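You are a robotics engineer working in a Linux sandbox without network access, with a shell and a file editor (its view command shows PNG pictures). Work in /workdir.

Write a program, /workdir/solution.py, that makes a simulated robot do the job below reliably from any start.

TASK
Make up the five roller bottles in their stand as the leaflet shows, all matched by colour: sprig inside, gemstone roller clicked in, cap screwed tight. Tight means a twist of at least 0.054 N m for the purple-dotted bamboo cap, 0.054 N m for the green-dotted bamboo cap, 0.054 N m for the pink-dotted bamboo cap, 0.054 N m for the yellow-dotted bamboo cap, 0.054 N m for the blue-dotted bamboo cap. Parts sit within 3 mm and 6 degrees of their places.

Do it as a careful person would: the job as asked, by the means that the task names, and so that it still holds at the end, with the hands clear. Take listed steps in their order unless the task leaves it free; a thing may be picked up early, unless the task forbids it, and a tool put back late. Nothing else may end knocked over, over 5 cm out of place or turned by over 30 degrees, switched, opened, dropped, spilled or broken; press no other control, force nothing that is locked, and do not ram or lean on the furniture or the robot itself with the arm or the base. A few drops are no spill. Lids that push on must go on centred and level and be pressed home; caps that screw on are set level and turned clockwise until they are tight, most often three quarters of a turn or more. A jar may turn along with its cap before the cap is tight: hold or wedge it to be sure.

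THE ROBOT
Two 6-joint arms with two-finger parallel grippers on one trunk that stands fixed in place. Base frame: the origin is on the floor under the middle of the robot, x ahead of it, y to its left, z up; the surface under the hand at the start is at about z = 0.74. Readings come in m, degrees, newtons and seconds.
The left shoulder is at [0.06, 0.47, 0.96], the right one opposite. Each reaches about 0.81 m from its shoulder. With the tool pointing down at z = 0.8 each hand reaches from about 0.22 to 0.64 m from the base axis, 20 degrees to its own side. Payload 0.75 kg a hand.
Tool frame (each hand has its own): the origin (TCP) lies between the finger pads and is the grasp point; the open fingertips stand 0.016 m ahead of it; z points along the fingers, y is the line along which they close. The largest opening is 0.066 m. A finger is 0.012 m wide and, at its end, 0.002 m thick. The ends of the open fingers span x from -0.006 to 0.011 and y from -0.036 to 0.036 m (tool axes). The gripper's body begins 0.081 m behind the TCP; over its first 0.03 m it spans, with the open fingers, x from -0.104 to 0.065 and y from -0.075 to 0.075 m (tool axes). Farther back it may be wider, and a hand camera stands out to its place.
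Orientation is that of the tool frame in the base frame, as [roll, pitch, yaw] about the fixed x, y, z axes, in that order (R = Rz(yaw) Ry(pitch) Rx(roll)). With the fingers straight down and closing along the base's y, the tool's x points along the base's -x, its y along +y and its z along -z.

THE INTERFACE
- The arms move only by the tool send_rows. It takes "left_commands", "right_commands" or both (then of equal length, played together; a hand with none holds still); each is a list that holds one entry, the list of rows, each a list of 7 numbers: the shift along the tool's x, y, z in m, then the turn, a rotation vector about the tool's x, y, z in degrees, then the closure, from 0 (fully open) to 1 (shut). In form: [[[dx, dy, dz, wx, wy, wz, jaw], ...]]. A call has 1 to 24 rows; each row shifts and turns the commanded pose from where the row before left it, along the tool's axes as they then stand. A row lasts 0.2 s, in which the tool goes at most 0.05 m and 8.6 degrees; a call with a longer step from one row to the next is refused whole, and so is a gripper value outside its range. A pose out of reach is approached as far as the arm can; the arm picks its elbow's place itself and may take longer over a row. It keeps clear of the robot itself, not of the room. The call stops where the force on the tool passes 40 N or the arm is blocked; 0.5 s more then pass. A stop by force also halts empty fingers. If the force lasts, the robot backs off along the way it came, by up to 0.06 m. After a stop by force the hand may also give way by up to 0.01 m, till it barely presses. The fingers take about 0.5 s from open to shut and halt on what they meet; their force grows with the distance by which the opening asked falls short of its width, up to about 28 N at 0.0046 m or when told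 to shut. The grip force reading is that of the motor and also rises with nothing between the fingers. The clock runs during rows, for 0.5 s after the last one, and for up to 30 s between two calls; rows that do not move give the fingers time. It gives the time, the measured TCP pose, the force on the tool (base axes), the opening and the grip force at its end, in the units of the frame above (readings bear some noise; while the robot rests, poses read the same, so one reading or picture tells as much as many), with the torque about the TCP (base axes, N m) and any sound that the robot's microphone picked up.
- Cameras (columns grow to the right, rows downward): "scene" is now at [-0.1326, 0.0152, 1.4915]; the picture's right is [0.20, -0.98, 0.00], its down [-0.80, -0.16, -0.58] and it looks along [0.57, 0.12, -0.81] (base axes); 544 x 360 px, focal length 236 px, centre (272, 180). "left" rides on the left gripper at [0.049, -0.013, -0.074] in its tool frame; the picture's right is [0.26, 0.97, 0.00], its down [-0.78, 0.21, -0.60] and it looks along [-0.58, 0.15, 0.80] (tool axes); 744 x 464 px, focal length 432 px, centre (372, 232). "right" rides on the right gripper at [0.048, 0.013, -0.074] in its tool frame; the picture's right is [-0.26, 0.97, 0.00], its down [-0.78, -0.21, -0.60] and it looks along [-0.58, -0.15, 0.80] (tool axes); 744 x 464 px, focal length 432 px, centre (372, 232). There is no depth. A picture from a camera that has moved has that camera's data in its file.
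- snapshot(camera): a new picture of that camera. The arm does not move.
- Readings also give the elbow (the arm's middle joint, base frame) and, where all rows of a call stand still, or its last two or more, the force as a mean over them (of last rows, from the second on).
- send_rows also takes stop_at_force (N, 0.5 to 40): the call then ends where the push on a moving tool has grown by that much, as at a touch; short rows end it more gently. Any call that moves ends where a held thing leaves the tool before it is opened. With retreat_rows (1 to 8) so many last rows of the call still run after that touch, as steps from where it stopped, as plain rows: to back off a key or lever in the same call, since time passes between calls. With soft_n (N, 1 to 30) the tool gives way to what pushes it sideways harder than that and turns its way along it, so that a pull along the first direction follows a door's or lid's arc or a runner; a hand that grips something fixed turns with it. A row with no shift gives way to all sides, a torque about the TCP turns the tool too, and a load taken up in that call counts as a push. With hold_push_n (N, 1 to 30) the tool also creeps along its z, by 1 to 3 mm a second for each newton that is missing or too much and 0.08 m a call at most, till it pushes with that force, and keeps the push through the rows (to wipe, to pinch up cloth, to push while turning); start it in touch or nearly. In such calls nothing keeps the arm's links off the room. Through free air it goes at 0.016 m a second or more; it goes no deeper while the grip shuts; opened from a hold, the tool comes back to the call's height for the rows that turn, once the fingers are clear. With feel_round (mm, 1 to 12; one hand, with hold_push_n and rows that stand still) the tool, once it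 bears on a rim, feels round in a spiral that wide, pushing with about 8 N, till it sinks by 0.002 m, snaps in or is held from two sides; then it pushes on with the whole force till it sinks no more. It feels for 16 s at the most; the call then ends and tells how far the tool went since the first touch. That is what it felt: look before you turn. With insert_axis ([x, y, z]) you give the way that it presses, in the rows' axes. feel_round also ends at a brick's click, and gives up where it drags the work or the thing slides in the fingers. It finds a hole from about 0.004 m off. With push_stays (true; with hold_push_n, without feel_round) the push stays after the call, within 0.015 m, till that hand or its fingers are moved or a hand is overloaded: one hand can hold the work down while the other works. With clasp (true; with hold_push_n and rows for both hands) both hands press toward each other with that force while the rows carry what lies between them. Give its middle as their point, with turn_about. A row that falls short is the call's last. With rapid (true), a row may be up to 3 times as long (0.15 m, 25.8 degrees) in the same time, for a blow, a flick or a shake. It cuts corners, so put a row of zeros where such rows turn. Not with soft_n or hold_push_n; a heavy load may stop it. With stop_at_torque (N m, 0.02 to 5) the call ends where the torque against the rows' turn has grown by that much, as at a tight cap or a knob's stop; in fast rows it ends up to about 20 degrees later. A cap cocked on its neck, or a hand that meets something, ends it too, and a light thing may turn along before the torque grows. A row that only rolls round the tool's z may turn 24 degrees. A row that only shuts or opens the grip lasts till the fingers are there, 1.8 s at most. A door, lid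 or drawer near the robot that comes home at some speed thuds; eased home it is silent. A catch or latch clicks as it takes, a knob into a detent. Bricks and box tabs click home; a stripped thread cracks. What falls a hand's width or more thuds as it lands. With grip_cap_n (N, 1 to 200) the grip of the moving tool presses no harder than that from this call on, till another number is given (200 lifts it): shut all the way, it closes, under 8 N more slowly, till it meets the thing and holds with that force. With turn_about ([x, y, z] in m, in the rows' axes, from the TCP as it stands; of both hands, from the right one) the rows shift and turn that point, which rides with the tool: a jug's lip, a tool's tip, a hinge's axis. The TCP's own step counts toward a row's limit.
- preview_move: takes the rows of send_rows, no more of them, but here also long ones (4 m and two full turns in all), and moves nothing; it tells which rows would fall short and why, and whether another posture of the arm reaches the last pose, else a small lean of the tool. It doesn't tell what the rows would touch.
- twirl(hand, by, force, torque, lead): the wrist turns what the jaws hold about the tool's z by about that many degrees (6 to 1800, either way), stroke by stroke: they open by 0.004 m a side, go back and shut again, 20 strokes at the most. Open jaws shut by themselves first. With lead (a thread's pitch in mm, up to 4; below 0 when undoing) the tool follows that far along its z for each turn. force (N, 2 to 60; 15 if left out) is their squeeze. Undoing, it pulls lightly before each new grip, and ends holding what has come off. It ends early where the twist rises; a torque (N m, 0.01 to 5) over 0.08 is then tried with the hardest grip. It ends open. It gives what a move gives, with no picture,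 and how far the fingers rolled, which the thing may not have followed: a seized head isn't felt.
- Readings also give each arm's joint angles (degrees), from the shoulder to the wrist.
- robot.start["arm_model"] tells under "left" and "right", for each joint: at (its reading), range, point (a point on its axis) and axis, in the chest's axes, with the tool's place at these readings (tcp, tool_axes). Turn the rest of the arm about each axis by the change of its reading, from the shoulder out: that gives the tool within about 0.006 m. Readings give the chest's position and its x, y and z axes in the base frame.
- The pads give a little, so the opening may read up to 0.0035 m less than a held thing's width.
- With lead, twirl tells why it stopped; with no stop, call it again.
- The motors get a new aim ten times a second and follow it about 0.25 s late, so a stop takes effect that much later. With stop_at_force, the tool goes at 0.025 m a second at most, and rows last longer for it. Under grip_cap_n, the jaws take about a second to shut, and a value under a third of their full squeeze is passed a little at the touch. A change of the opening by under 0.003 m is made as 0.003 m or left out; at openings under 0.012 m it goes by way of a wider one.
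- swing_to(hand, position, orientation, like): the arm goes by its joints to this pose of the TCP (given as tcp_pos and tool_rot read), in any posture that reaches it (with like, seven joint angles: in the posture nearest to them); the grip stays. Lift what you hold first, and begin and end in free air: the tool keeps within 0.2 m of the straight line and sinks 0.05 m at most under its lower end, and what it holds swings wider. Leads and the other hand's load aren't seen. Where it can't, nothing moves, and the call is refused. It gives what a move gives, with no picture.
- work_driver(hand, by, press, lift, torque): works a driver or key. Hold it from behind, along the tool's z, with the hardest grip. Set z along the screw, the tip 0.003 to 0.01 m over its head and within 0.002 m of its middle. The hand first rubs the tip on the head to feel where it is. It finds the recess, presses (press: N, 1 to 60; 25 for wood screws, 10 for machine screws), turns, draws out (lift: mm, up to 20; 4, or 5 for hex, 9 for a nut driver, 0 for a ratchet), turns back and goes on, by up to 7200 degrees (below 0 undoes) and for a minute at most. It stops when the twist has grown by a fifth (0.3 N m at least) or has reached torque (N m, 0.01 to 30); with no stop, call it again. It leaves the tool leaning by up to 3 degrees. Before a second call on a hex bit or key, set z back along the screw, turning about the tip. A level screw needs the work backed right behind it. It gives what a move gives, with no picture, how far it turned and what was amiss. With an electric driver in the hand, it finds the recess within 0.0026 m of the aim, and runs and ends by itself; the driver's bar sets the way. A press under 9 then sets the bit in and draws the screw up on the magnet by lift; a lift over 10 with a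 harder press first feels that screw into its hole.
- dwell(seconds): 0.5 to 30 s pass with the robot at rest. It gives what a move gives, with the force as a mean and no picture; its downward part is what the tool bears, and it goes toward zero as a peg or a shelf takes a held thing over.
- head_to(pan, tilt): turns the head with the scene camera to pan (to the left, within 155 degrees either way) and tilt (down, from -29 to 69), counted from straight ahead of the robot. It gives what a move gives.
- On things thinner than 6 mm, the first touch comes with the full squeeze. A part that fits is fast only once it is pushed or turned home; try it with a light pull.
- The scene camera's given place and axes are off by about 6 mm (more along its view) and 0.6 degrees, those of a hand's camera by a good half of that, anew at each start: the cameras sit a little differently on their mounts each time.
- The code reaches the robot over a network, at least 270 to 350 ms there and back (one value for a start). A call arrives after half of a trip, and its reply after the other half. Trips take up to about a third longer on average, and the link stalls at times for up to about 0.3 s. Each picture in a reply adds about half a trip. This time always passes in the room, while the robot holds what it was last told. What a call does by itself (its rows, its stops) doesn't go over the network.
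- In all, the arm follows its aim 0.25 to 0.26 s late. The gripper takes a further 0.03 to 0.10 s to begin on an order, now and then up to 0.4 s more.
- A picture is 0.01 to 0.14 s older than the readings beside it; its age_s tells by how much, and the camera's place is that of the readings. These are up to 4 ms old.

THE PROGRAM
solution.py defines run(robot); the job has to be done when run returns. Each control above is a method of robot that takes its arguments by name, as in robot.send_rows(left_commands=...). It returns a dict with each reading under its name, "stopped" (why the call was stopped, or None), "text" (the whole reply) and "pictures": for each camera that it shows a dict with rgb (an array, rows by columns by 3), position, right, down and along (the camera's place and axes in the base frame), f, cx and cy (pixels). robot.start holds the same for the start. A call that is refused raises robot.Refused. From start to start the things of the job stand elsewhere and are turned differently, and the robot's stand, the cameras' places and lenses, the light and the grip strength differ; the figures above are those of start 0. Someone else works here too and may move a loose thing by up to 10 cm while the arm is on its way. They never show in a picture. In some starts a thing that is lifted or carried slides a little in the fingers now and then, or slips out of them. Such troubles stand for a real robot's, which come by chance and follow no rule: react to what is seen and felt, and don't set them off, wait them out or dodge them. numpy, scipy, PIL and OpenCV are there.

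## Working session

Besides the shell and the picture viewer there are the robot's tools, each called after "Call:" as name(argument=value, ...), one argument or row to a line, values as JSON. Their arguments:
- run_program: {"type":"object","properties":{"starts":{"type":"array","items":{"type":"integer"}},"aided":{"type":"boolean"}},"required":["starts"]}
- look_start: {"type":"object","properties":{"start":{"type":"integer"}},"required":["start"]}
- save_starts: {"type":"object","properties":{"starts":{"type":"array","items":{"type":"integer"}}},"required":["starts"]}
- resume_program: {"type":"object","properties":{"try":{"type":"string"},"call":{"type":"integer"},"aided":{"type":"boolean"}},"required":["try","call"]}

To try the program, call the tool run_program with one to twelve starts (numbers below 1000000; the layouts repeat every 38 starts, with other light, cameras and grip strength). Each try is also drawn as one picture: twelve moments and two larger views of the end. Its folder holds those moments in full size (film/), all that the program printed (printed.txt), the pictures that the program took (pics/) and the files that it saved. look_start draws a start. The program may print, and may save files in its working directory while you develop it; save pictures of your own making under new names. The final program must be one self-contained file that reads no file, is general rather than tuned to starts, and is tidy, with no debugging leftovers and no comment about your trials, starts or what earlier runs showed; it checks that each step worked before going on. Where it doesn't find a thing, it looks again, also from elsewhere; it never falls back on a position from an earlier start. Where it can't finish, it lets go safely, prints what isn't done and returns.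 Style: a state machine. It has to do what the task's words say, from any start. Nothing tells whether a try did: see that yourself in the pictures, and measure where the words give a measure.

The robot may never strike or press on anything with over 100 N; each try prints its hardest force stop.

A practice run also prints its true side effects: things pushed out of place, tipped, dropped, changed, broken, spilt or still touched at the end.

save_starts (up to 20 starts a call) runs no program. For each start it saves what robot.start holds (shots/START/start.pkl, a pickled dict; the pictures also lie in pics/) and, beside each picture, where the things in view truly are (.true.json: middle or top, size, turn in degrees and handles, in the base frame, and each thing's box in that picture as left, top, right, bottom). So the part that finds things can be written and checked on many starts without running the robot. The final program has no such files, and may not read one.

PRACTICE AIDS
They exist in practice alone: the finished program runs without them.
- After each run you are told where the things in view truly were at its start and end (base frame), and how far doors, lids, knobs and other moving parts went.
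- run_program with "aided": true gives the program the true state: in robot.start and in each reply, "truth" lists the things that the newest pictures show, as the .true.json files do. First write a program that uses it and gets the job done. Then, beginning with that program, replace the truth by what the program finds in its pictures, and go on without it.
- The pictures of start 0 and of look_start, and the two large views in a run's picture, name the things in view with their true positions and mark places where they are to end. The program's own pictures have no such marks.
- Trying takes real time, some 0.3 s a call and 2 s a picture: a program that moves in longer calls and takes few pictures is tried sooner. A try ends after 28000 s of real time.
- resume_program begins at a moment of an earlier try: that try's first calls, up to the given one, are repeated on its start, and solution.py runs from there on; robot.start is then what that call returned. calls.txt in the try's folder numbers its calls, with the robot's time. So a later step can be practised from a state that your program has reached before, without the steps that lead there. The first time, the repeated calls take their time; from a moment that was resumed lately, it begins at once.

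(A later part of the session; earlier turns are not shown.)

View /workdir/v/a.png

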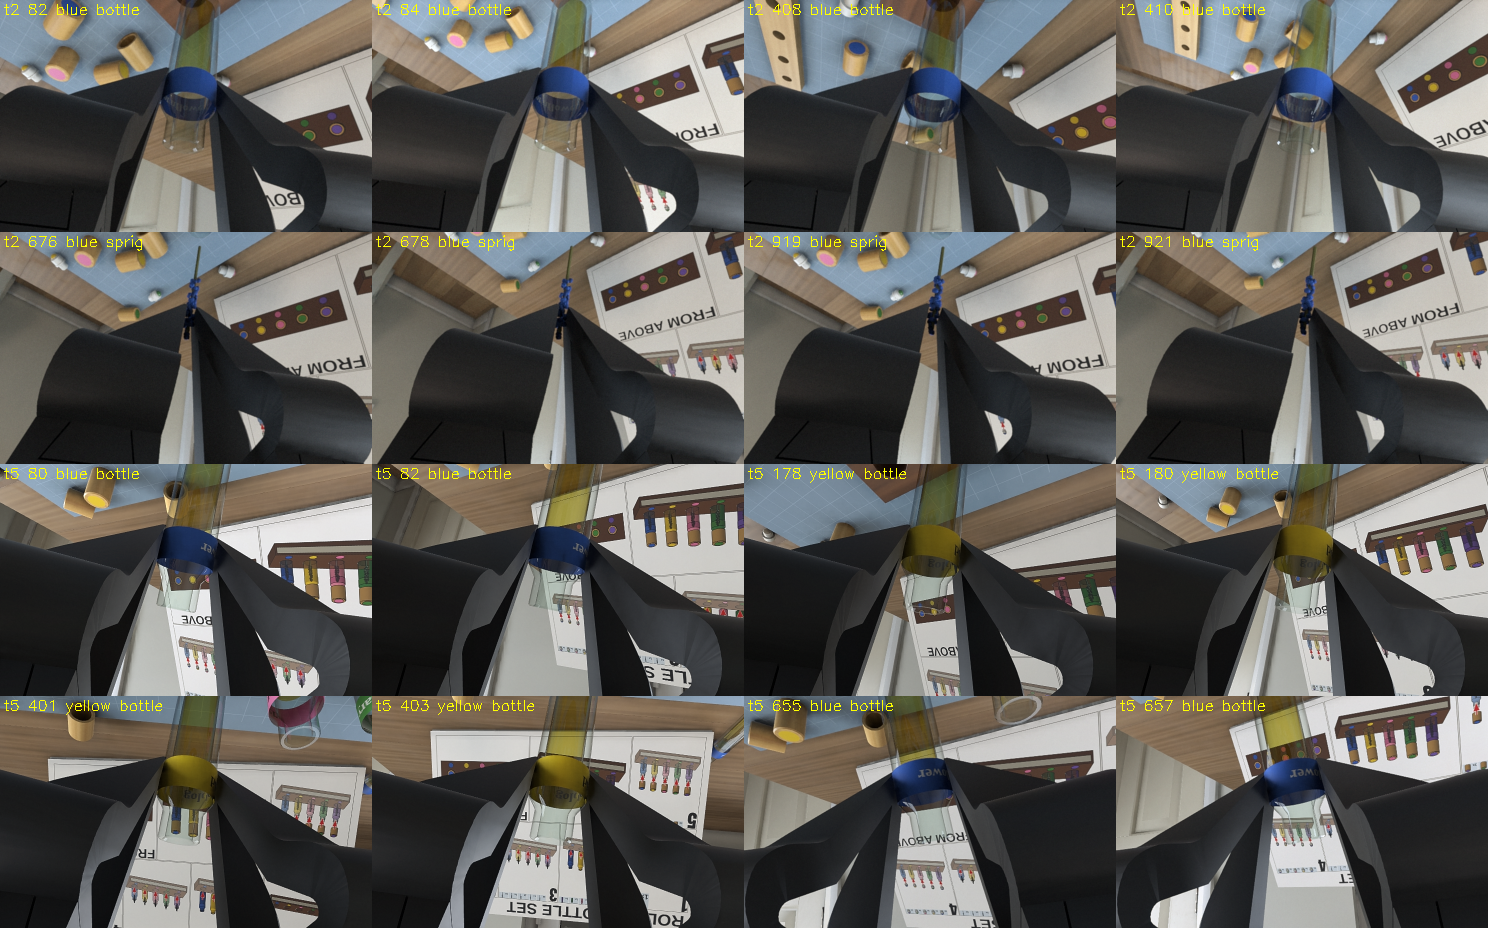

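```bash
cd /workdir; for s in 2 5 22; do grep -B6 "grip w.*/" runs/045_start$s/log.txt | grep "PICK\|grip w" | sed 's/t=.*//; s/miss \[.*\]//' | paste - - | cut -c1-200; done; cat src/f_plan.py
```

```text
544 PICK yellow sprig 	572   grip w 6.1 f 1.8  7.0/0.0 6.7/1.1 7.4/0.1 6.7/0.4 7.4/0.1 6.8/0.1 6.5/1.5 6.7/0.1 6.1/1.8
611 PICK pink sprig 	624   grip w 6.3 f 1.2  6.8/0.5 6.3/1.2
659 PICK blue sprig 	671   grip w 4.7 f 15.0  6.5/0.9 4.7/15.0
762 PICK green sprig 	808   grip w 11.0 f 0.1  6.8/0.9 6.7/1.9 7.2/0.1 6.7/1.5 7.4/0.1 6.8/0.1 6.5/1.4 6.8/0.1 6.5/2.2 6.8/0.0 6.5/0.9 6.8/0.1 6.5/1.5 7.0/0.0
814 PICK purple sprig 	852   grip w 4.9 f 17.1  6.7/0.1 7.4/0.1 6.8/0.6 6.5/1.5 7.0/0.0 6.5/0.7 7.0/0.1 6.7/1.2 7.0/0.0 6.7/1.0 6.5/3.1 4.9/17.1
894 PICK blue sprig 	914   grip w 6.3 f 1.7  7.4/0.1 6.7/0.3 7.4/0.2 6.8/1.1 6.3/1.7
954 PICK green sprig 	993   grip w 6.3 f 2.1  7.0/0.1 6.7/0.6 7.0/0.0 6.7/0.8 7.2/0.1 6.7/0.3 7.4/0.0 6.7/0.2 6.3/2.1
685 PICK yellow sprig 	697   grip w 6.2 f 2.4  6.8/0.7 6.2/2.4
781 PICK pink sprig 	791   grip w 6.2 f 1.8  6.2/1.8
825 PICK blue sprig 	853   grip w 6.2 f 1.1  6.8/0.9 7.6/0.0 6.4/0.4 7.2/0.0 6.4/0.3 7.0/0.0 6.2/1.1
937 PICK green sprig 	986   grip w 11.6 f 0.0  6.4/2.4 7.0/0.1 6.4/1.2 7.0/0.1 6.4/1.6 7.0/0.0 6.6/1.7 7.0/0.1 6.4/1.5 7.0/0.0 6.4/1.3 6.8/0.0 6.4/1.8 6.8/0.0
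995 PICK purple sprig 	1018   grip w 5.0 f 23.7  7.4/0.0 7.0/0.9 6.6/2.2 7.0/0.1 6.8/1.9 7.4/0.1 5.0/23.7
1056 PICK blue sprig 	1066   grip w 6.2 f 1.5  6.2/1.5
1108 PICK green sprig 	1168   grip w 6.2 f 1.2  6.4/0.9 7.0/0.0 6.4/1.2 6.8/0.0 6.6/2.6 6.4/0.6 7.0/0.1 6.4/1.5 6.8/0.1 6.4/1.9 6.4/2.1 6.8/0.1 6.4/1.1 6.2/1.2
1278 PICK yellow sprig 	1300   grip w 6.0 f 1.4  6.4/1.8 7.0/0.6 6.4/1.7 6.8/0.0 6.0/1.4
562 PICK yellow sprig 	592   grip w 6.0 f 2.0  6.5/1.9 7.3/0.2 6.5/0.8 7.0/0.1 6.5/1.3 6.7/0.1 6.0/2.0
680 PICK pink sprig 	702   grip w 6.3 f 2.1  6.5/2.7 7.0/0.1 6.5/1.2 6.7/0.0 6.3/2.1
737 PICK blue sprig 	746   grip w 6.3 f 1.5  6.3/1.5
829 PICK green sprig 	850   grip w 6.3 f 2.6  6.5/1.4 7.0/0.0 6.5/1.9 7.0/0.1 6.5/2.0 6.7/0.0 6.3/2.6
883 PICK purple sprig 	906   grip w 4.7 f 22.1  7.5/0.0 7.0/0.7 6.7/2.6 7.5/0.1 4.7/22.1
1101 PICK blue sprig 	1119   grip w 6.0 f 1.6  6.5/2.0 7.0/0.0 6.0/1.6


# ---------------------------------------------------------------- what stands where, and the room that it leaves

OTHER_KIT = [(np.array([0.04, y, TABLE]), np.array([0.6, 1.0, z])) for y, z in ((0.422, 0.001), (0.44, 0.037), (0.57, 0.32))]
ROBOT_DECK = (np.array([-1.0, -1.0, 0.0]), np.array([0.203, 1.0, 0.84]))
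FOOT_LEVEL = {BOTTLE.name: HOLE_FLOOR, SPRIG.name: 0.01, ROLLER.name: 0.086, CAP.name: 0.087}
NECK_TOP = HOLE_FLOOR + BOTTLE.length
BRUSH = 0.0012  # the heavy board and its strips don't mind a touch, so the fingers may come that much nearer to them


def box_gap(points, box):
    out = np.maximum(box[0] - points, points - box[1])
    out[:, 2] = points[:, 2] - box[1][2]
    return np.linalg.norm(np.maximum(out, 0), axis=1) + np.minimum(out.max(1), 0)


class World:
    """Loose parts lie in the board's frame; those made up in the stand are kept in the stand's frame."""

    def __init__(self):
        self.loose, self.made, self.stand, self.leaflet = [], {}, None, None

    def in_stand(self, kind, colour):
        return self.made[kind.name, colour].carried(self.stand)

    def seat(self, kind, colour):
        """The pose in which a part is let go at its place."""
        place = apply(self.stand, [HOLE_X, SLOT_Y[colour], 0])
        return standing(kind, colour, place, NECK_TOP - 0.034 if kind is SPRIG else FOOT_LEVEL[kind.name])

    def room(self, without=(), extra=()):
        things = [thing for thing in self.loose if not any(thing is other for other in without)] + list(extra)
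        things += [thing.carried(self.stand) for key, thing in self.made.items() if key[0] != SPRIG.name and key not in without]
        return Room(self, things)


class Room:
    """Distances to all that may not be touched; nothing counts as free under an overhang."""

    def __init__(self, world, things):
        self.world, rods = world, [(0, 0, -1, 0, 0, 1, 0.01, 0.01)]
        for thing in things:
            kind = thing.kind
            spans = {BOTTLE: ((0, 0.076, 0.0116), (0.076, 0.088, 0.0075)), ROLLER: ((0, 0.008, 0.005), (0.008, 0.021, 0.0072))}
            for low, high, radius in spans.get(kind, ((0, kind.length, kind.radius),)):
                rods.append((*thing.at((low + high) / 2), *thing.axis, (high - low) / 2, radius))
        self.rods = np.array(rods)
        self.to_stand = inverse(world.stand) if world.stand is not None else None

    def gaps(self, points):
        low, high = points.min(0) - 0.07, points.max(0) + 0.07
        rods = self.rods[((self.rods[:, :3] > low) & (self.rods[:, :3] < high))[:, :3].all(1)]
        gaps = [np.full(len(points), 0.05)]
        if len(rods):
            d = points[:, None] - rods[:, :3]
            d[..., 2] = np.maximum(d[..., 2], 0)
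            along = (d * rods[:, 3:6]).sum(-1)
            a, r = abs(along) - rods[:, 6], np.sqrt(np.maximum((d * d).sum(-1) - along ** 2, 0)) - rods[:, 7]
            gaps.append((np.hypot(np.maximum(a, 0), np.maximum(r, 0)) + np.minimum(np.maximum(a, r), 0)).min(1))
        boxes = [(SPRIG_STRIP, BRUSH), (ROLLER_STRIP, BRUSH)] + [(box, 0.0) for box in OTHER_KIT]
        gaps += [box_gap(points, box) + spare for box, spare in boxes if (box[0] < high).all() and (box[1] > low).all()]
        if self.to_stand is not None:
            gaps.append(box_gap(apply(self.to_stand, points), STAND_BOX))
        if self.world.leaflet is not None:
            gaps.append(leaflet_gap(points, self.world.leaflet))
        return np.min(gaps, 0)

    def for_hand(self, arm, T, width):
        """The hand's least distance to things, and to the board or table."""
        points = apply(T, hand_points(width))
        outside = (abs(points[:, :2]) - BOARD[1][:2]).max(1)
        floor = (points[:, 2] - np.where(outside < -BRUSH, 0.0, TABLE) - SKIN).min()
        edge = np.where((outside >= -BRUSH) & (points[:, 2] < 0), outside + BRUSH, 1.0).min()
        deck = box_gap(apply(arm.cal.to_base, points), ROBOT_DECK).min()
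        return min((self.gaps(points) - SKIN).min(), edge, deck), floor


# ---------------------------------------------------------------- grasps and plans

class Grasp:
    """A way to hold a part: the tool's pose in the part's frame (origin in its middle, z along its axis).

    `lean` is the angle between the fingers and the way to the part's foot; with `ends` the pads close on its ends.
    A `shallow` grasp uses the very tips, which lets the hand slant sideways over a lying part."""

    BITE = {"bottle": 0.0078, "sprig": 0.0025, "roller": 0.0054, "cap": 0.0078}

    def __init__(self, kind, lean, roll, height, cost=0.0, ends=False, shallow=False):
        self.kind, self.lean, self.roll, self.cost, self.ends, self.shallow = kind, lean, roll, cost, ends, shallow
        sin, cos = np.sin(np.radians(lean)), abs(np.cos(np.radians(lean)))
        beyond = np.clip((self.BITE[kind.name] - 0.005 * cos) / max(sin, 0.4), 0.003, 0.011)
        self.point = np.array([0.004, 0, 0.016 - (0.003 if shallow or (ends and kind is ROLLER) else beyond)])
        R = tool_axes(0, lean, roll + 90 * ends)
        self.T = pose(R, UP * (height - kind.length / 2) - R @ self.point)
        self.width = kind.length if ends else {SPRIG: 0.006, ROLLER: 0.0136 if height > 0.005 else 0.0105}.get(kind, 2 * kind.radius)

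    def on(self, thing, spin):
        """The tool's pose. The fingers head toward `spin` on a standing part and slant sideways by it on a lying one."""
        across = turn(thing.axis, spin) @ -UP if thing.lies else level(spin)
        y = unit(np.cross(thing.axis, across))
        return pose(np.array([np.cross(y, thing.axis), y, thing.axis]).T, thing.centre) @ self.T


def fitting_grasps(kind):
    """The grasps from which a part can be put in its place."""
    if kind is BOTTLE:
        return [Grasp(kind, lean, roll, height, abs(lean - 25) / 25 + roll / 180 + 0.6 * (height > 0.065))
                for lean in (15, 25, 35, 45, 55) for roll in (0, 180) for height in (0.06, 0.069) if roll == 0 or lean > 30]
    if kind is SPRIG:
        return [Grasp(kind, lean, roll, 0.05, abs(lean - 25) / 25 + roll / 120) for lean in (15, 25, 35, 45, 55, 65) for roll in (0, 180)]
    height = 0.0155 if kind is ROLLER else 0.021
    return [Grasp(kind, lean, 180, height, (lean - 38) / 15) for lean in (38, 43, 48)]


def carrying_grasps(kind):
    """Further grasps, good for taking a part somewhere else."""
    height = {BOTTLE: 0.046, SPRIG: 0.04, ROLLER: 0.0135, CAP: 0.015}[kind]
    grasps = [Grasp(kind, lean, roll, height, abs(lean - 90) / 60) for lean in (45, 60, 75, 90, 105, 120, 135, 143) for roll in (0, 180)]
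    if kind in (ROLLER, CAP):
        grasps += [Grasp(kind, 90, roll, kind.length / 2, 1.5 if kind is CAP else 3.0, ends=True) for roll in (0, 180)]
    return grasps


def awkward_grasps(kind):
    """Grasps for a part that lies against something."""
    heights = {BOTTLE: (0.03, 0.046, 0.064), SPRIG: (0.03, 0.04, 0.05), ROLLER: (0.002, 0.0135, 0.009, 0.017), CAP: (0.008, 0.015, 0.022)}[kind]
    return [Grasp(kind, lean, roll, height, 3 + abs(lean - 90) / 60 + 100 * abs(height - heights[1]), shallow=True)
            for lean in (45, 60, 75, 90, 105, 120, 135) for roll in (0, 180) for height in heights]


GRASPS = {kind.name: (fitting_grasps(kind), carrying_grasps(kind), awkward_grasps(kind)) for kind in (BOTTLE, SPRIG, ROLLER, CAP)}
Hold = collections.namedtuple("Hold", "cost arm grasp spin T q opening")
Plan = collections.namedtuple("Plan", "cost pick put goal final")


def posture(arm, T):
    """The better joint angles for a pose, with a cost for nearness to a stretched arm or a straight wrist."""
    best = (np.inf, None)
    for q in arm.cal.joints(T):
        if (q > LOW + 7).all() and (q < HIGH - 7).all() and 27 < q[2] < 160:
            cost = (max(0, 60 - q[2]) / 15) ** 2 + (max(0, 24 - abs(q[4])) / 10) ** 2 + (q[3] / 130) ** 2 + (max(0, abs(q[5]) - 150) / 20) ** 2
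            if cost < best[0]:
                best = (cost, q)
    return best


def backed(T):
    """Where the hand waits before it closes in on a grasp."""
    return moved(T, 0.012 * UP - 0.04 * T[:3, 2])


def spins(arm, thing, grasp):
    if thing.lies:
        return (0, -10, 10, -20, 20, -30, 30, -42, 42) if grasp.ends or grasp.shallow else (0,)
    return bearing(thing.centre - arm.cal.shoulder) + np.arange(-120, 121, 12)


def reachable(arm, thing, grasp):
    """The ways in which the arm reaches a grasp, whatever may be in the way."""
    if not thing.lies and thing.axis[2] * np.cos(np.radians(grasp.lean)) < 0.35:
        return []
    holds = []
    for spin in spins(arm, thing, grasp):
        T = grasp.on(thing, spin)
        cost, q = posture(arm, T)
        if q is not None:
            holds.append(Hold(cost + (abs(spin) / 25 if thing.lies else 0), arm, grasp, spin, T, q, None))
    return holds


def cleared(hold, room, gaps=(0.005, 0.0028, 0.0016), picking=True):
    """The hold with the opening that leaves most room and with the cost of what is lacking; None if it doesn't fit."""
    best = None
    for gap in gaps:
        opening = hold.grasp.width + 2 * gap
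        space, floor = room.for_hand(hold.arm, hold.T, opening)
        if floor < (-0.001 if hold.grasp.kind is SPRIG or hold.grasp.shallow else 0.0006) or space < -0.003:
            continue
        if picking and space > 0.0005:
            space = min(space, *(room.for_hand(hold.arm, blend(hold.T, backed(hold.T), t), opening)[0] for t in (0.4, 1.0)))
        cost = hold.cost + (max(0, 0.0042 - space) / 0.0015) ** 2 + max(0, 0.0006 - floor) / 0.001 + (gap < 0.0025) * picking * 2
        if space > 0.0005 and (best is None or cost < best.cost):
            best = hold._replace(cost=cost, opening=opening)
        if space > 0.0035:
            break
    return best


def flip_cost(pick, put):
    """The wrist is better not bent through straight with a part in the hand."""
    return 1.5 * (pick.q[4] * put.q[4] < 0)


def cheapest(holds, check, most=1):
    """The best few holds that pass a check which can only add to their cost."""
    passed = []
    for hold in sorted(holds, key=lambda hold: hold.cost):
        if len(passed) >= most and hold.cost >= passed[most - 1].cost:
            break
        hold = check(hold)
        if hold:
            passed = sorted(passed + [hold], key=lambda hold: hold.cost)
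    return passed[:most]


class Planner:
    """Finds how to get a loose part to its place: straight there, or by putting it down where it can be taken better."""

    def __init__(self, world, arms, thing, shunned=()):
        self.world, self.arms, self.thing, self.shunned = world, arms, thing, shunned
        self.fitting, self.carrying, self.awkward = GRASPS[thing.kind.name]
        self.room_now, self.room_without = world.room(), world.room(without=[thing])
        self.fits = {}

    def fitting_hold(self, arm, grasp):
        """The best hold at the part's place in the stand."""
        if (arm, grasp) not in self.fits:
            seat = self.world.seat(self.thing.kind, self.thing.colour or "pink")
            room = self.world.room(without=[self.thing, (BOTTLE.name, self.thing.colour), (ROLLER.name, self.thing.colour)])
            holds = [hold._replace(cost=1.5 * hold.cost + grasp.cost) for hold in reachable(arm, seat, grasp)
                     if posture(arm, moved(hold.T, 0.045 * UP))[1] is not None]
            self.fits[arm, grasp] = (cheapest(holds, lambda hold: cleared(hold, room, (0.003,), False)) or [None])[0]
        return self.fits[arm, grasp]

    def picks(self, arm, grasp):
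        holds = reachable(arm, self.thing, grasp)
        holds = [hold._replace(cost=hold.cost + 3 * sum(abs(hold.q - q).max() < 12 for side, q in self.shunned if side == arm.side)) for hold in holds]
        return cheapest(holds, lambda hold: cleared(hold, self.room_now))

    def direct(self):
        plans = []
        for arm, grasp in itertools.product(self.arms, self.fitting if self.thing.colour else []):
            for pick in self.picks(arm, grasp):
                put = self.fitting_hold(arm, grasp)
                if put:
                    plans.append(Plan(pick.cost + put.cost + flip_cost(pick, put), pick, put, self.world.seat(self.thing.kind, self.thing.colour), True))
        return min(plans, key=lambda plan: plan.cost, default=None)

    def all_picks(self):
        holds = []
        for grasps in self.carrying + self.fitting, self.awkward:
            if all(hold.cost > 3 for hold in holds):
                holds += [pick._replace(cost=pick.cost + grasp.cost + 0.8 * (grasp in self.fitting and self.thing.lies))
                          for arm in self.arms for grasp in grasps for pick in self.picks(arm, grasp)]
        return sorted(holds, key=lambda hold: hold.cost)

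    def resting(self, place, heading):
        if self.thing.kind is BOTTLE and heading is None:
            return standing(BOTTLE, self.thing.colour, place, 0.0)
        return lying(self.thing.kind, self.thing.colour, place, heading, 0.0)

    def free_places(self):
        places = np.array([(x, y, 0.005) for x in np.arange(-0.11, 0.12, 0.03) for y in np.arange(-0.28, 0.29, 0.035)])
        return places[self.room_without.gaps(places) > self.thing.kind.radius + 0.01]

    def is_free(self, goal):
        points = goal.points()[::4]
        return self.room_without.gaps(points).min() > 0.008 and (abs(points[:, :2]) < BOARD[1][:2] - 0.012).all()

    def best_put(self, picks, goal, limit):
        """The cheapest of the picks that can also set the part down in the goal pose, as (cost, pick, put)."""
        best = (limit, None, None)
        for pick in picks:
            if pick.cost >= best[0]:
                break
            if np.linalg.norm(goal.centre - pick.arm.cal.shoulder) < 0.8:
                holds = [hold for hold in reachable(pick.arm, goal, pick.grasp) if hold.cost + pick.cost < best[0]]
                for put in cheapest(holds, lambda hold: cleared(hold, self.room_without, (0.004,), False)):
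                    best = min(best, (pick.cost + put.cost + flip_cost(pick, put), pick, put), key=lambda option: option[0])
        return best

    def staged(self, picks):
        """A plan that sets the part down so that the next grasp can take it to its place."""
        upright = self.thing.kind is BOTTLE and not self.thing.lies
        goals = []
        for arm in self.arms:
            fits = sorted(filter(None, (self.fitting_hold(arm, grasp) for grasp in self.fitting)), key=lambda hold: hold.cost)
            fits = fits[:2] if upright else [fit for fit in fits if 35 <= fit.grasp.lean <= 55][:3]
            for fit, place in itertools.product(fits, self.free_places()):
                toward = bearing(arm.cal.shoulder - place)
                for heading in [None] if upright else toward + np.arange(-75, 76, 25):
                    goal = self.resting(place, heading)
                    T = fit.grasp.on(goal, toward + 180 if upright else 0)
                    cost, q = posture(arm, T)
                    cost += fit.cost + 2 * np.linalg.norm(place - self.thing.centre) + 2 * np.linalg.norm(place - fit.T[:3, 3])
                    if q is not None:
                        goals.append((Hold(cost, arm, fit.grasp, 0, T, q, None), goal))
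        best, limit = None, 25.0
        for take, goal in sorted(goals, key=lambda pair: pair[0].cost):
            if take.cost + picks[0].cost >= limit - 0.2:
                break
            take = self.is_free(goal) and cleared(take, self.room_without, (0.007,))
            if take:
                cost, pick, put = self.best_put(picks, goal, limit - take.cost)
                if pick:
                    limit = cost + take.cost
                    best = Plan(limit + 3, pick, put, goal, False)
        return best

    def nearer(self, picks, toward):
        """A plan that merely sets the part down in the open, near a point."""
        best, limit = None, 25.0
        for place in sorted(self.free_places(), key=lambda place: np.linalg.norm(place - toward)):
            detour = 25 * np.linalg.norm(place - toward) + 60 * max(0, 0.04 - self.room_without.gaps(place[None])[0])
            for heading in [None] if self.thing.kind is BOTTLE and not self.thing.lies else range(0, 360, 30):
                goal = self.resting(place, heading)
                if detour + picks[0].cost < limit and np.linalg.norm(goal.centre - self.thing.centre) > 0.03 and self.is_free(goal):
                    cost, pick, put = self.best_put(picks, goal, limit - detour)
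                    if pick:
                        limit = cost + detour
                        best = Plan(limit + 8, pick, put, goal, False)
        return best

    def plan(self):
        direct = self.direct()
        if direct and direct.cost < 4.5:
            return direct
        picks = self.all_picks()[:14]
        if not picks:
            return None
        plans = [plan for plan in (direct, self.staged(picks)) if plan]
        if not plans or min(plan.cost for plan in plans) > 14:
            between = sum(arm.cal.shoulder for arm in self.arms) / 2
            plans.append(self.nearer(picks, np.array([-0.04, between[1], 0.0])))
        return min(filter(None, plans), key=lambda plan: plan.cost, default=None)
```

```bash
cd /workdir; ls runs | tr '\n' ' ' | cut -c1-2500; ls runs/045_start2 | grep -v "^ck_"; grep -il "broken\|crush\|spoil" runs/*/*.txt runs/*/*.json 2>/dev/null | head -20
```

```text
002_start1 004_start0 005_start0 005_start10 005_start2 005_start33 006_start0 006_start10 006_start33 007_start1 008_start1 009_start1 010_start1 011_start1 012_start1 013_start1 014_start1 015_start1 016_start1 017_start1 018_start1 019_start1 020_start1 021_start1 022_start1 023_start1 024_start0 024_start1 024_start10 024_start11 024_start2 024_start3 024_start4 024_start5 024_start6 024_start7 024_start8 024_start9 025_start1 026_start1 027_start1 027_start5 028_start1 029_start0 029_start1 029_start5 030_start1 030_start3 030_start5 031_start0 031_start10 031_start2 031_start3 031_start4 031_start5 031_start6 031_start7 031_start8 031_start9 032_start0 033_start5 033_start6 033_start7 034_start5 034_start6 035_start5 036_start5 036_start6 037_start0 038_start0 039_start0 040_start0 041_start0 044_start1004 044_start1007 044_start1013 044_start1019 044_start1021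 044_start1035 044_start1037 044_start15 044_start22 044_start30 044_start36 044_start8 045_start2 045_start22 045_start5 
calls.txt
film
film.png
log.txt
meta.pkl
pics
printed.txt
solution.py
```

```bash
cd /workdir; for r in 033_start5 033_start6 034_start5 034_start6 035_start5 036_start5 036_start6; do echo == $r; cut -c1-260 runs/$r/log.txt | grep -v "seen\|stand" | tail -12; done | head -120
```

```text
== 033_start5
RES blue c1 w6.4 f1.2 t1.8 > w6.4 f1.5 | c1 w5.0 f3.9 t2.6 > w5.0 f3.2 | c2 w4.0 f11.8 t2.0 > w4.0 f12.2 | c2 w4.8 f4.4 t2.6 > w4.8 f3.6 | c3 w5.0 f4.0 t2.0 > w5.0 f4.1
169 LOCATE green sprig t=284
175 PLAN green sprig t=289
175 PICK green sprig t=290
RES green c1 w6.0 f3.7 t2.0 > w6.0 f3.5 | c1 w6.0 f4.2 t2.6 > w6.0 f3.4 | c2 w4.0 f32.7 t1.8 > w5.8 f5.0 | c2 w5.6 f5.2 t2.6 > w5.8 f4.3 | c3 w5.6 f5.3 t1.8 > w5.6 f4.9
205 LOCATE purple sprig t=337
210 PLAN purple sprig t=341
210 PICK purple sprig t=341
RES purple c1 w6.6 f1.3 t1.8 > w6.8 f2.1 | c1 w6.2 f3.9 t2.5 > w6.2 f3.5 | c2 w6.2 f4.1 t2.5 > w6.2 f4.0 | c2 w6.0 f3.9 t2.1 > w6.2 f4.0 | c3 w6.0 f4.4 t2.6 > w6.0 f4.1
239 INSPECT None t=394
239 FINISH None t=394
END 240 t=397
== 033_start6
201 LOCATE green sprig t=324
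207 PLAN green sprig t=329
207 PICK green sprig t=330
RES green c1 w6.2 f3.4 t2.5 > w6.2 f3.7 | c1 w6.2 f3.8 t2.6 > w6.2 f3.6 | c2 w5.9 f4.1 t2.1 > w5.9 f4.7 | c2 w5.9 f3.2 t2.2 > w5.9 f4.2 | c3 w5.9 f4.7 t2.4 > w5.9 f5.7
238 SURVEY green sprig t=385
298 LOCATE purple sprig t=478
305 PLAN purple sprig t=490
305 PICK purple sprig t=491
RES purple c1 w6.6 f1.9 t1.9 > w6.6 f1.7 | c1 w6.2 f4.1 t2.6 > w6.2 f3.4 | c2 w5.9 f4.3 t2.6 > w5.9 f4.2 | c2 w5.9 f4.7 t2.6 > w5.9 f4.4 | c3 w5.9 f4.4 t2.1 > w5.9 f3.5
337 INSPECT None t=545
337 FINISH None t=545
END 338 t=548
== 034_start5
580  STOP stopped in row 3 (left hand): the held thing left the tool; the commanded pose is now the 
580  TROUBLE stopped in row 3 (left hand): the held thing left the tool; the commanded pose is now the measured one | w 4.4 [-73.1 130.5 73.8] [ 49.4  40.7  78.2 -16.7  77.1 138.3]
580 RECOVER green sprig t=776
583 LOCATE purple sprig t=780
591 PLAN purple sprig t=787
591 PICK purple sprig t=788
601  STOP stopped in row 3 (left hand): the held thing left the tool; the commanded pose is now the 
601  TROUBLE stopped in row 3 (left hand): the held thing left the tool; the commanded pose is now the measured one | w 4.2 [-71.5 238.9 73.3] [ 38.5  31.3  96.4 -16.9  70.  142.3]
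601 RECOVER purple sprig t=801
604 INSPECT None t=805
604 FINISH None t=805
END 605 t=807
== 034_start6
573  TROUBLE stopped in row 3 (left hand): the held thing left the tool; the commanded pose is now the measured one | w 4.3 [-71.1 138.6 61.9] [  42.6   42.4   78.1   17.8   76.8 -137.4]
573 RECOVER green sprig t=764
576 LOCATE purple sprig t=768
579  MOVED lavender sprig since 561 [-78.0 243.0 31.0] -> [-77.0 246.0 31.0] 0
584 PLAN purple sprig t=776
584 PICK purple sprig t=776
597  STOP stopped in row 3 (left hand): the held thing left the tool; the commanded pose is now the 
597  TROUBLE stopped in row 3 (left hand): the held thing left the tool; the commanded pose is now the measured one | w 10.5 [-75.2 246.9 63.8] [  29.6   27.9  105.3   21.9   62.3 -134.6]
597 RECOVER purple sprig t=789
600 INSPECT None t=793
600 FINISH None t=793
END 601 t=795
== 035_start5
383  TEXT stops so far: 1, the hardest at 127 N
384  TEXT stops so far: 1, the hardest at 127 N
385  TEXT stops so far: 1, the hardest at 127 N
386  TEXT stops so far: 1, the hardest at 127 N
387  TEXT stops so far: 1, the hardest at 127 N
388  TEXT stops so far: 1, the hardest at 127 N
389  TEXT stops so far: 1, the hardest at 127 N
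390  TEXT stops so far: 1, the hardest at 127 N
391  TEXT stops so far: 1, the hardest at 127 N
RES stat 5 10 1.3:0.0/19 1.2:0.0/19 1.2:0.0/17 1.2:0.0/19 1.4:0.0/20 1.4:0.0/19 1.5:0.0/19 1.4:0.0/20 1.4:0.0/19 1.4:0.0/19 1.2:0.0/14 1.4:0.0/20
392  TEXT stops so far: 1, the hardest at 127 N
END 392 t=419
== 036_start5
4 SURVEY None t=3
64 LOCATE yellow sprig t=93
68 PLAN yellow sprig t=103
68 PICK yellow sprig t=103
RES yellow 6.2/0.5 | 5.2/1.6 | 5.2/1.8 | 5.8/0.1 | 5.8/0.1 | 5.6/0.2
96 LOCATE pink sprig t=145
99 PLAN pink sprig t=147
99 PICK pink sprig t=147
110  STOP stopped in row 1 (left hand): the held thing left the tool; the commanded pose is now the 
110  TROUBLE stopped in row 1 (left hand): the held thing left the tool; the commanded pose is now the measured one | w 5.6 [-75.5 208.3 62.3] [ 42.4  33.1  95.  -17.3  67.5 142.6]
110 RECOVER pink sprig t=156
END 110 t=156
== 036_start6
RES empty 9 8.6>5.1 10.1>4.7 9.4>5.1 9.7>5.9 9.4>4.7 9.4>4.7 9.4>4.7 9.4>5.1 8.2>6.2 9.0>5.5
674 LOCATE purple sprig t=778
680 PLAN purple sprig t=784
680 PICK purple sprig t=784
RES purple 6.2/3.6 | 4.3/27.0 | 5.9/4.1 | 5.9/4.3 | 5.9/3.9 | 6.2/0.2
704 LOCATE blue sprig t=820
710 PLAN blue sprig t=826
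710 PICK blue sprig t=827
RES blue 6.2/0.1 | 5.1/1.2 | 6.2/0.0 | 5.5/2.2 | 5.5/0.9 | 5.5/1.8
733 INSPECT None t=855
733 FINISH None t=855
END 733 t=855
```

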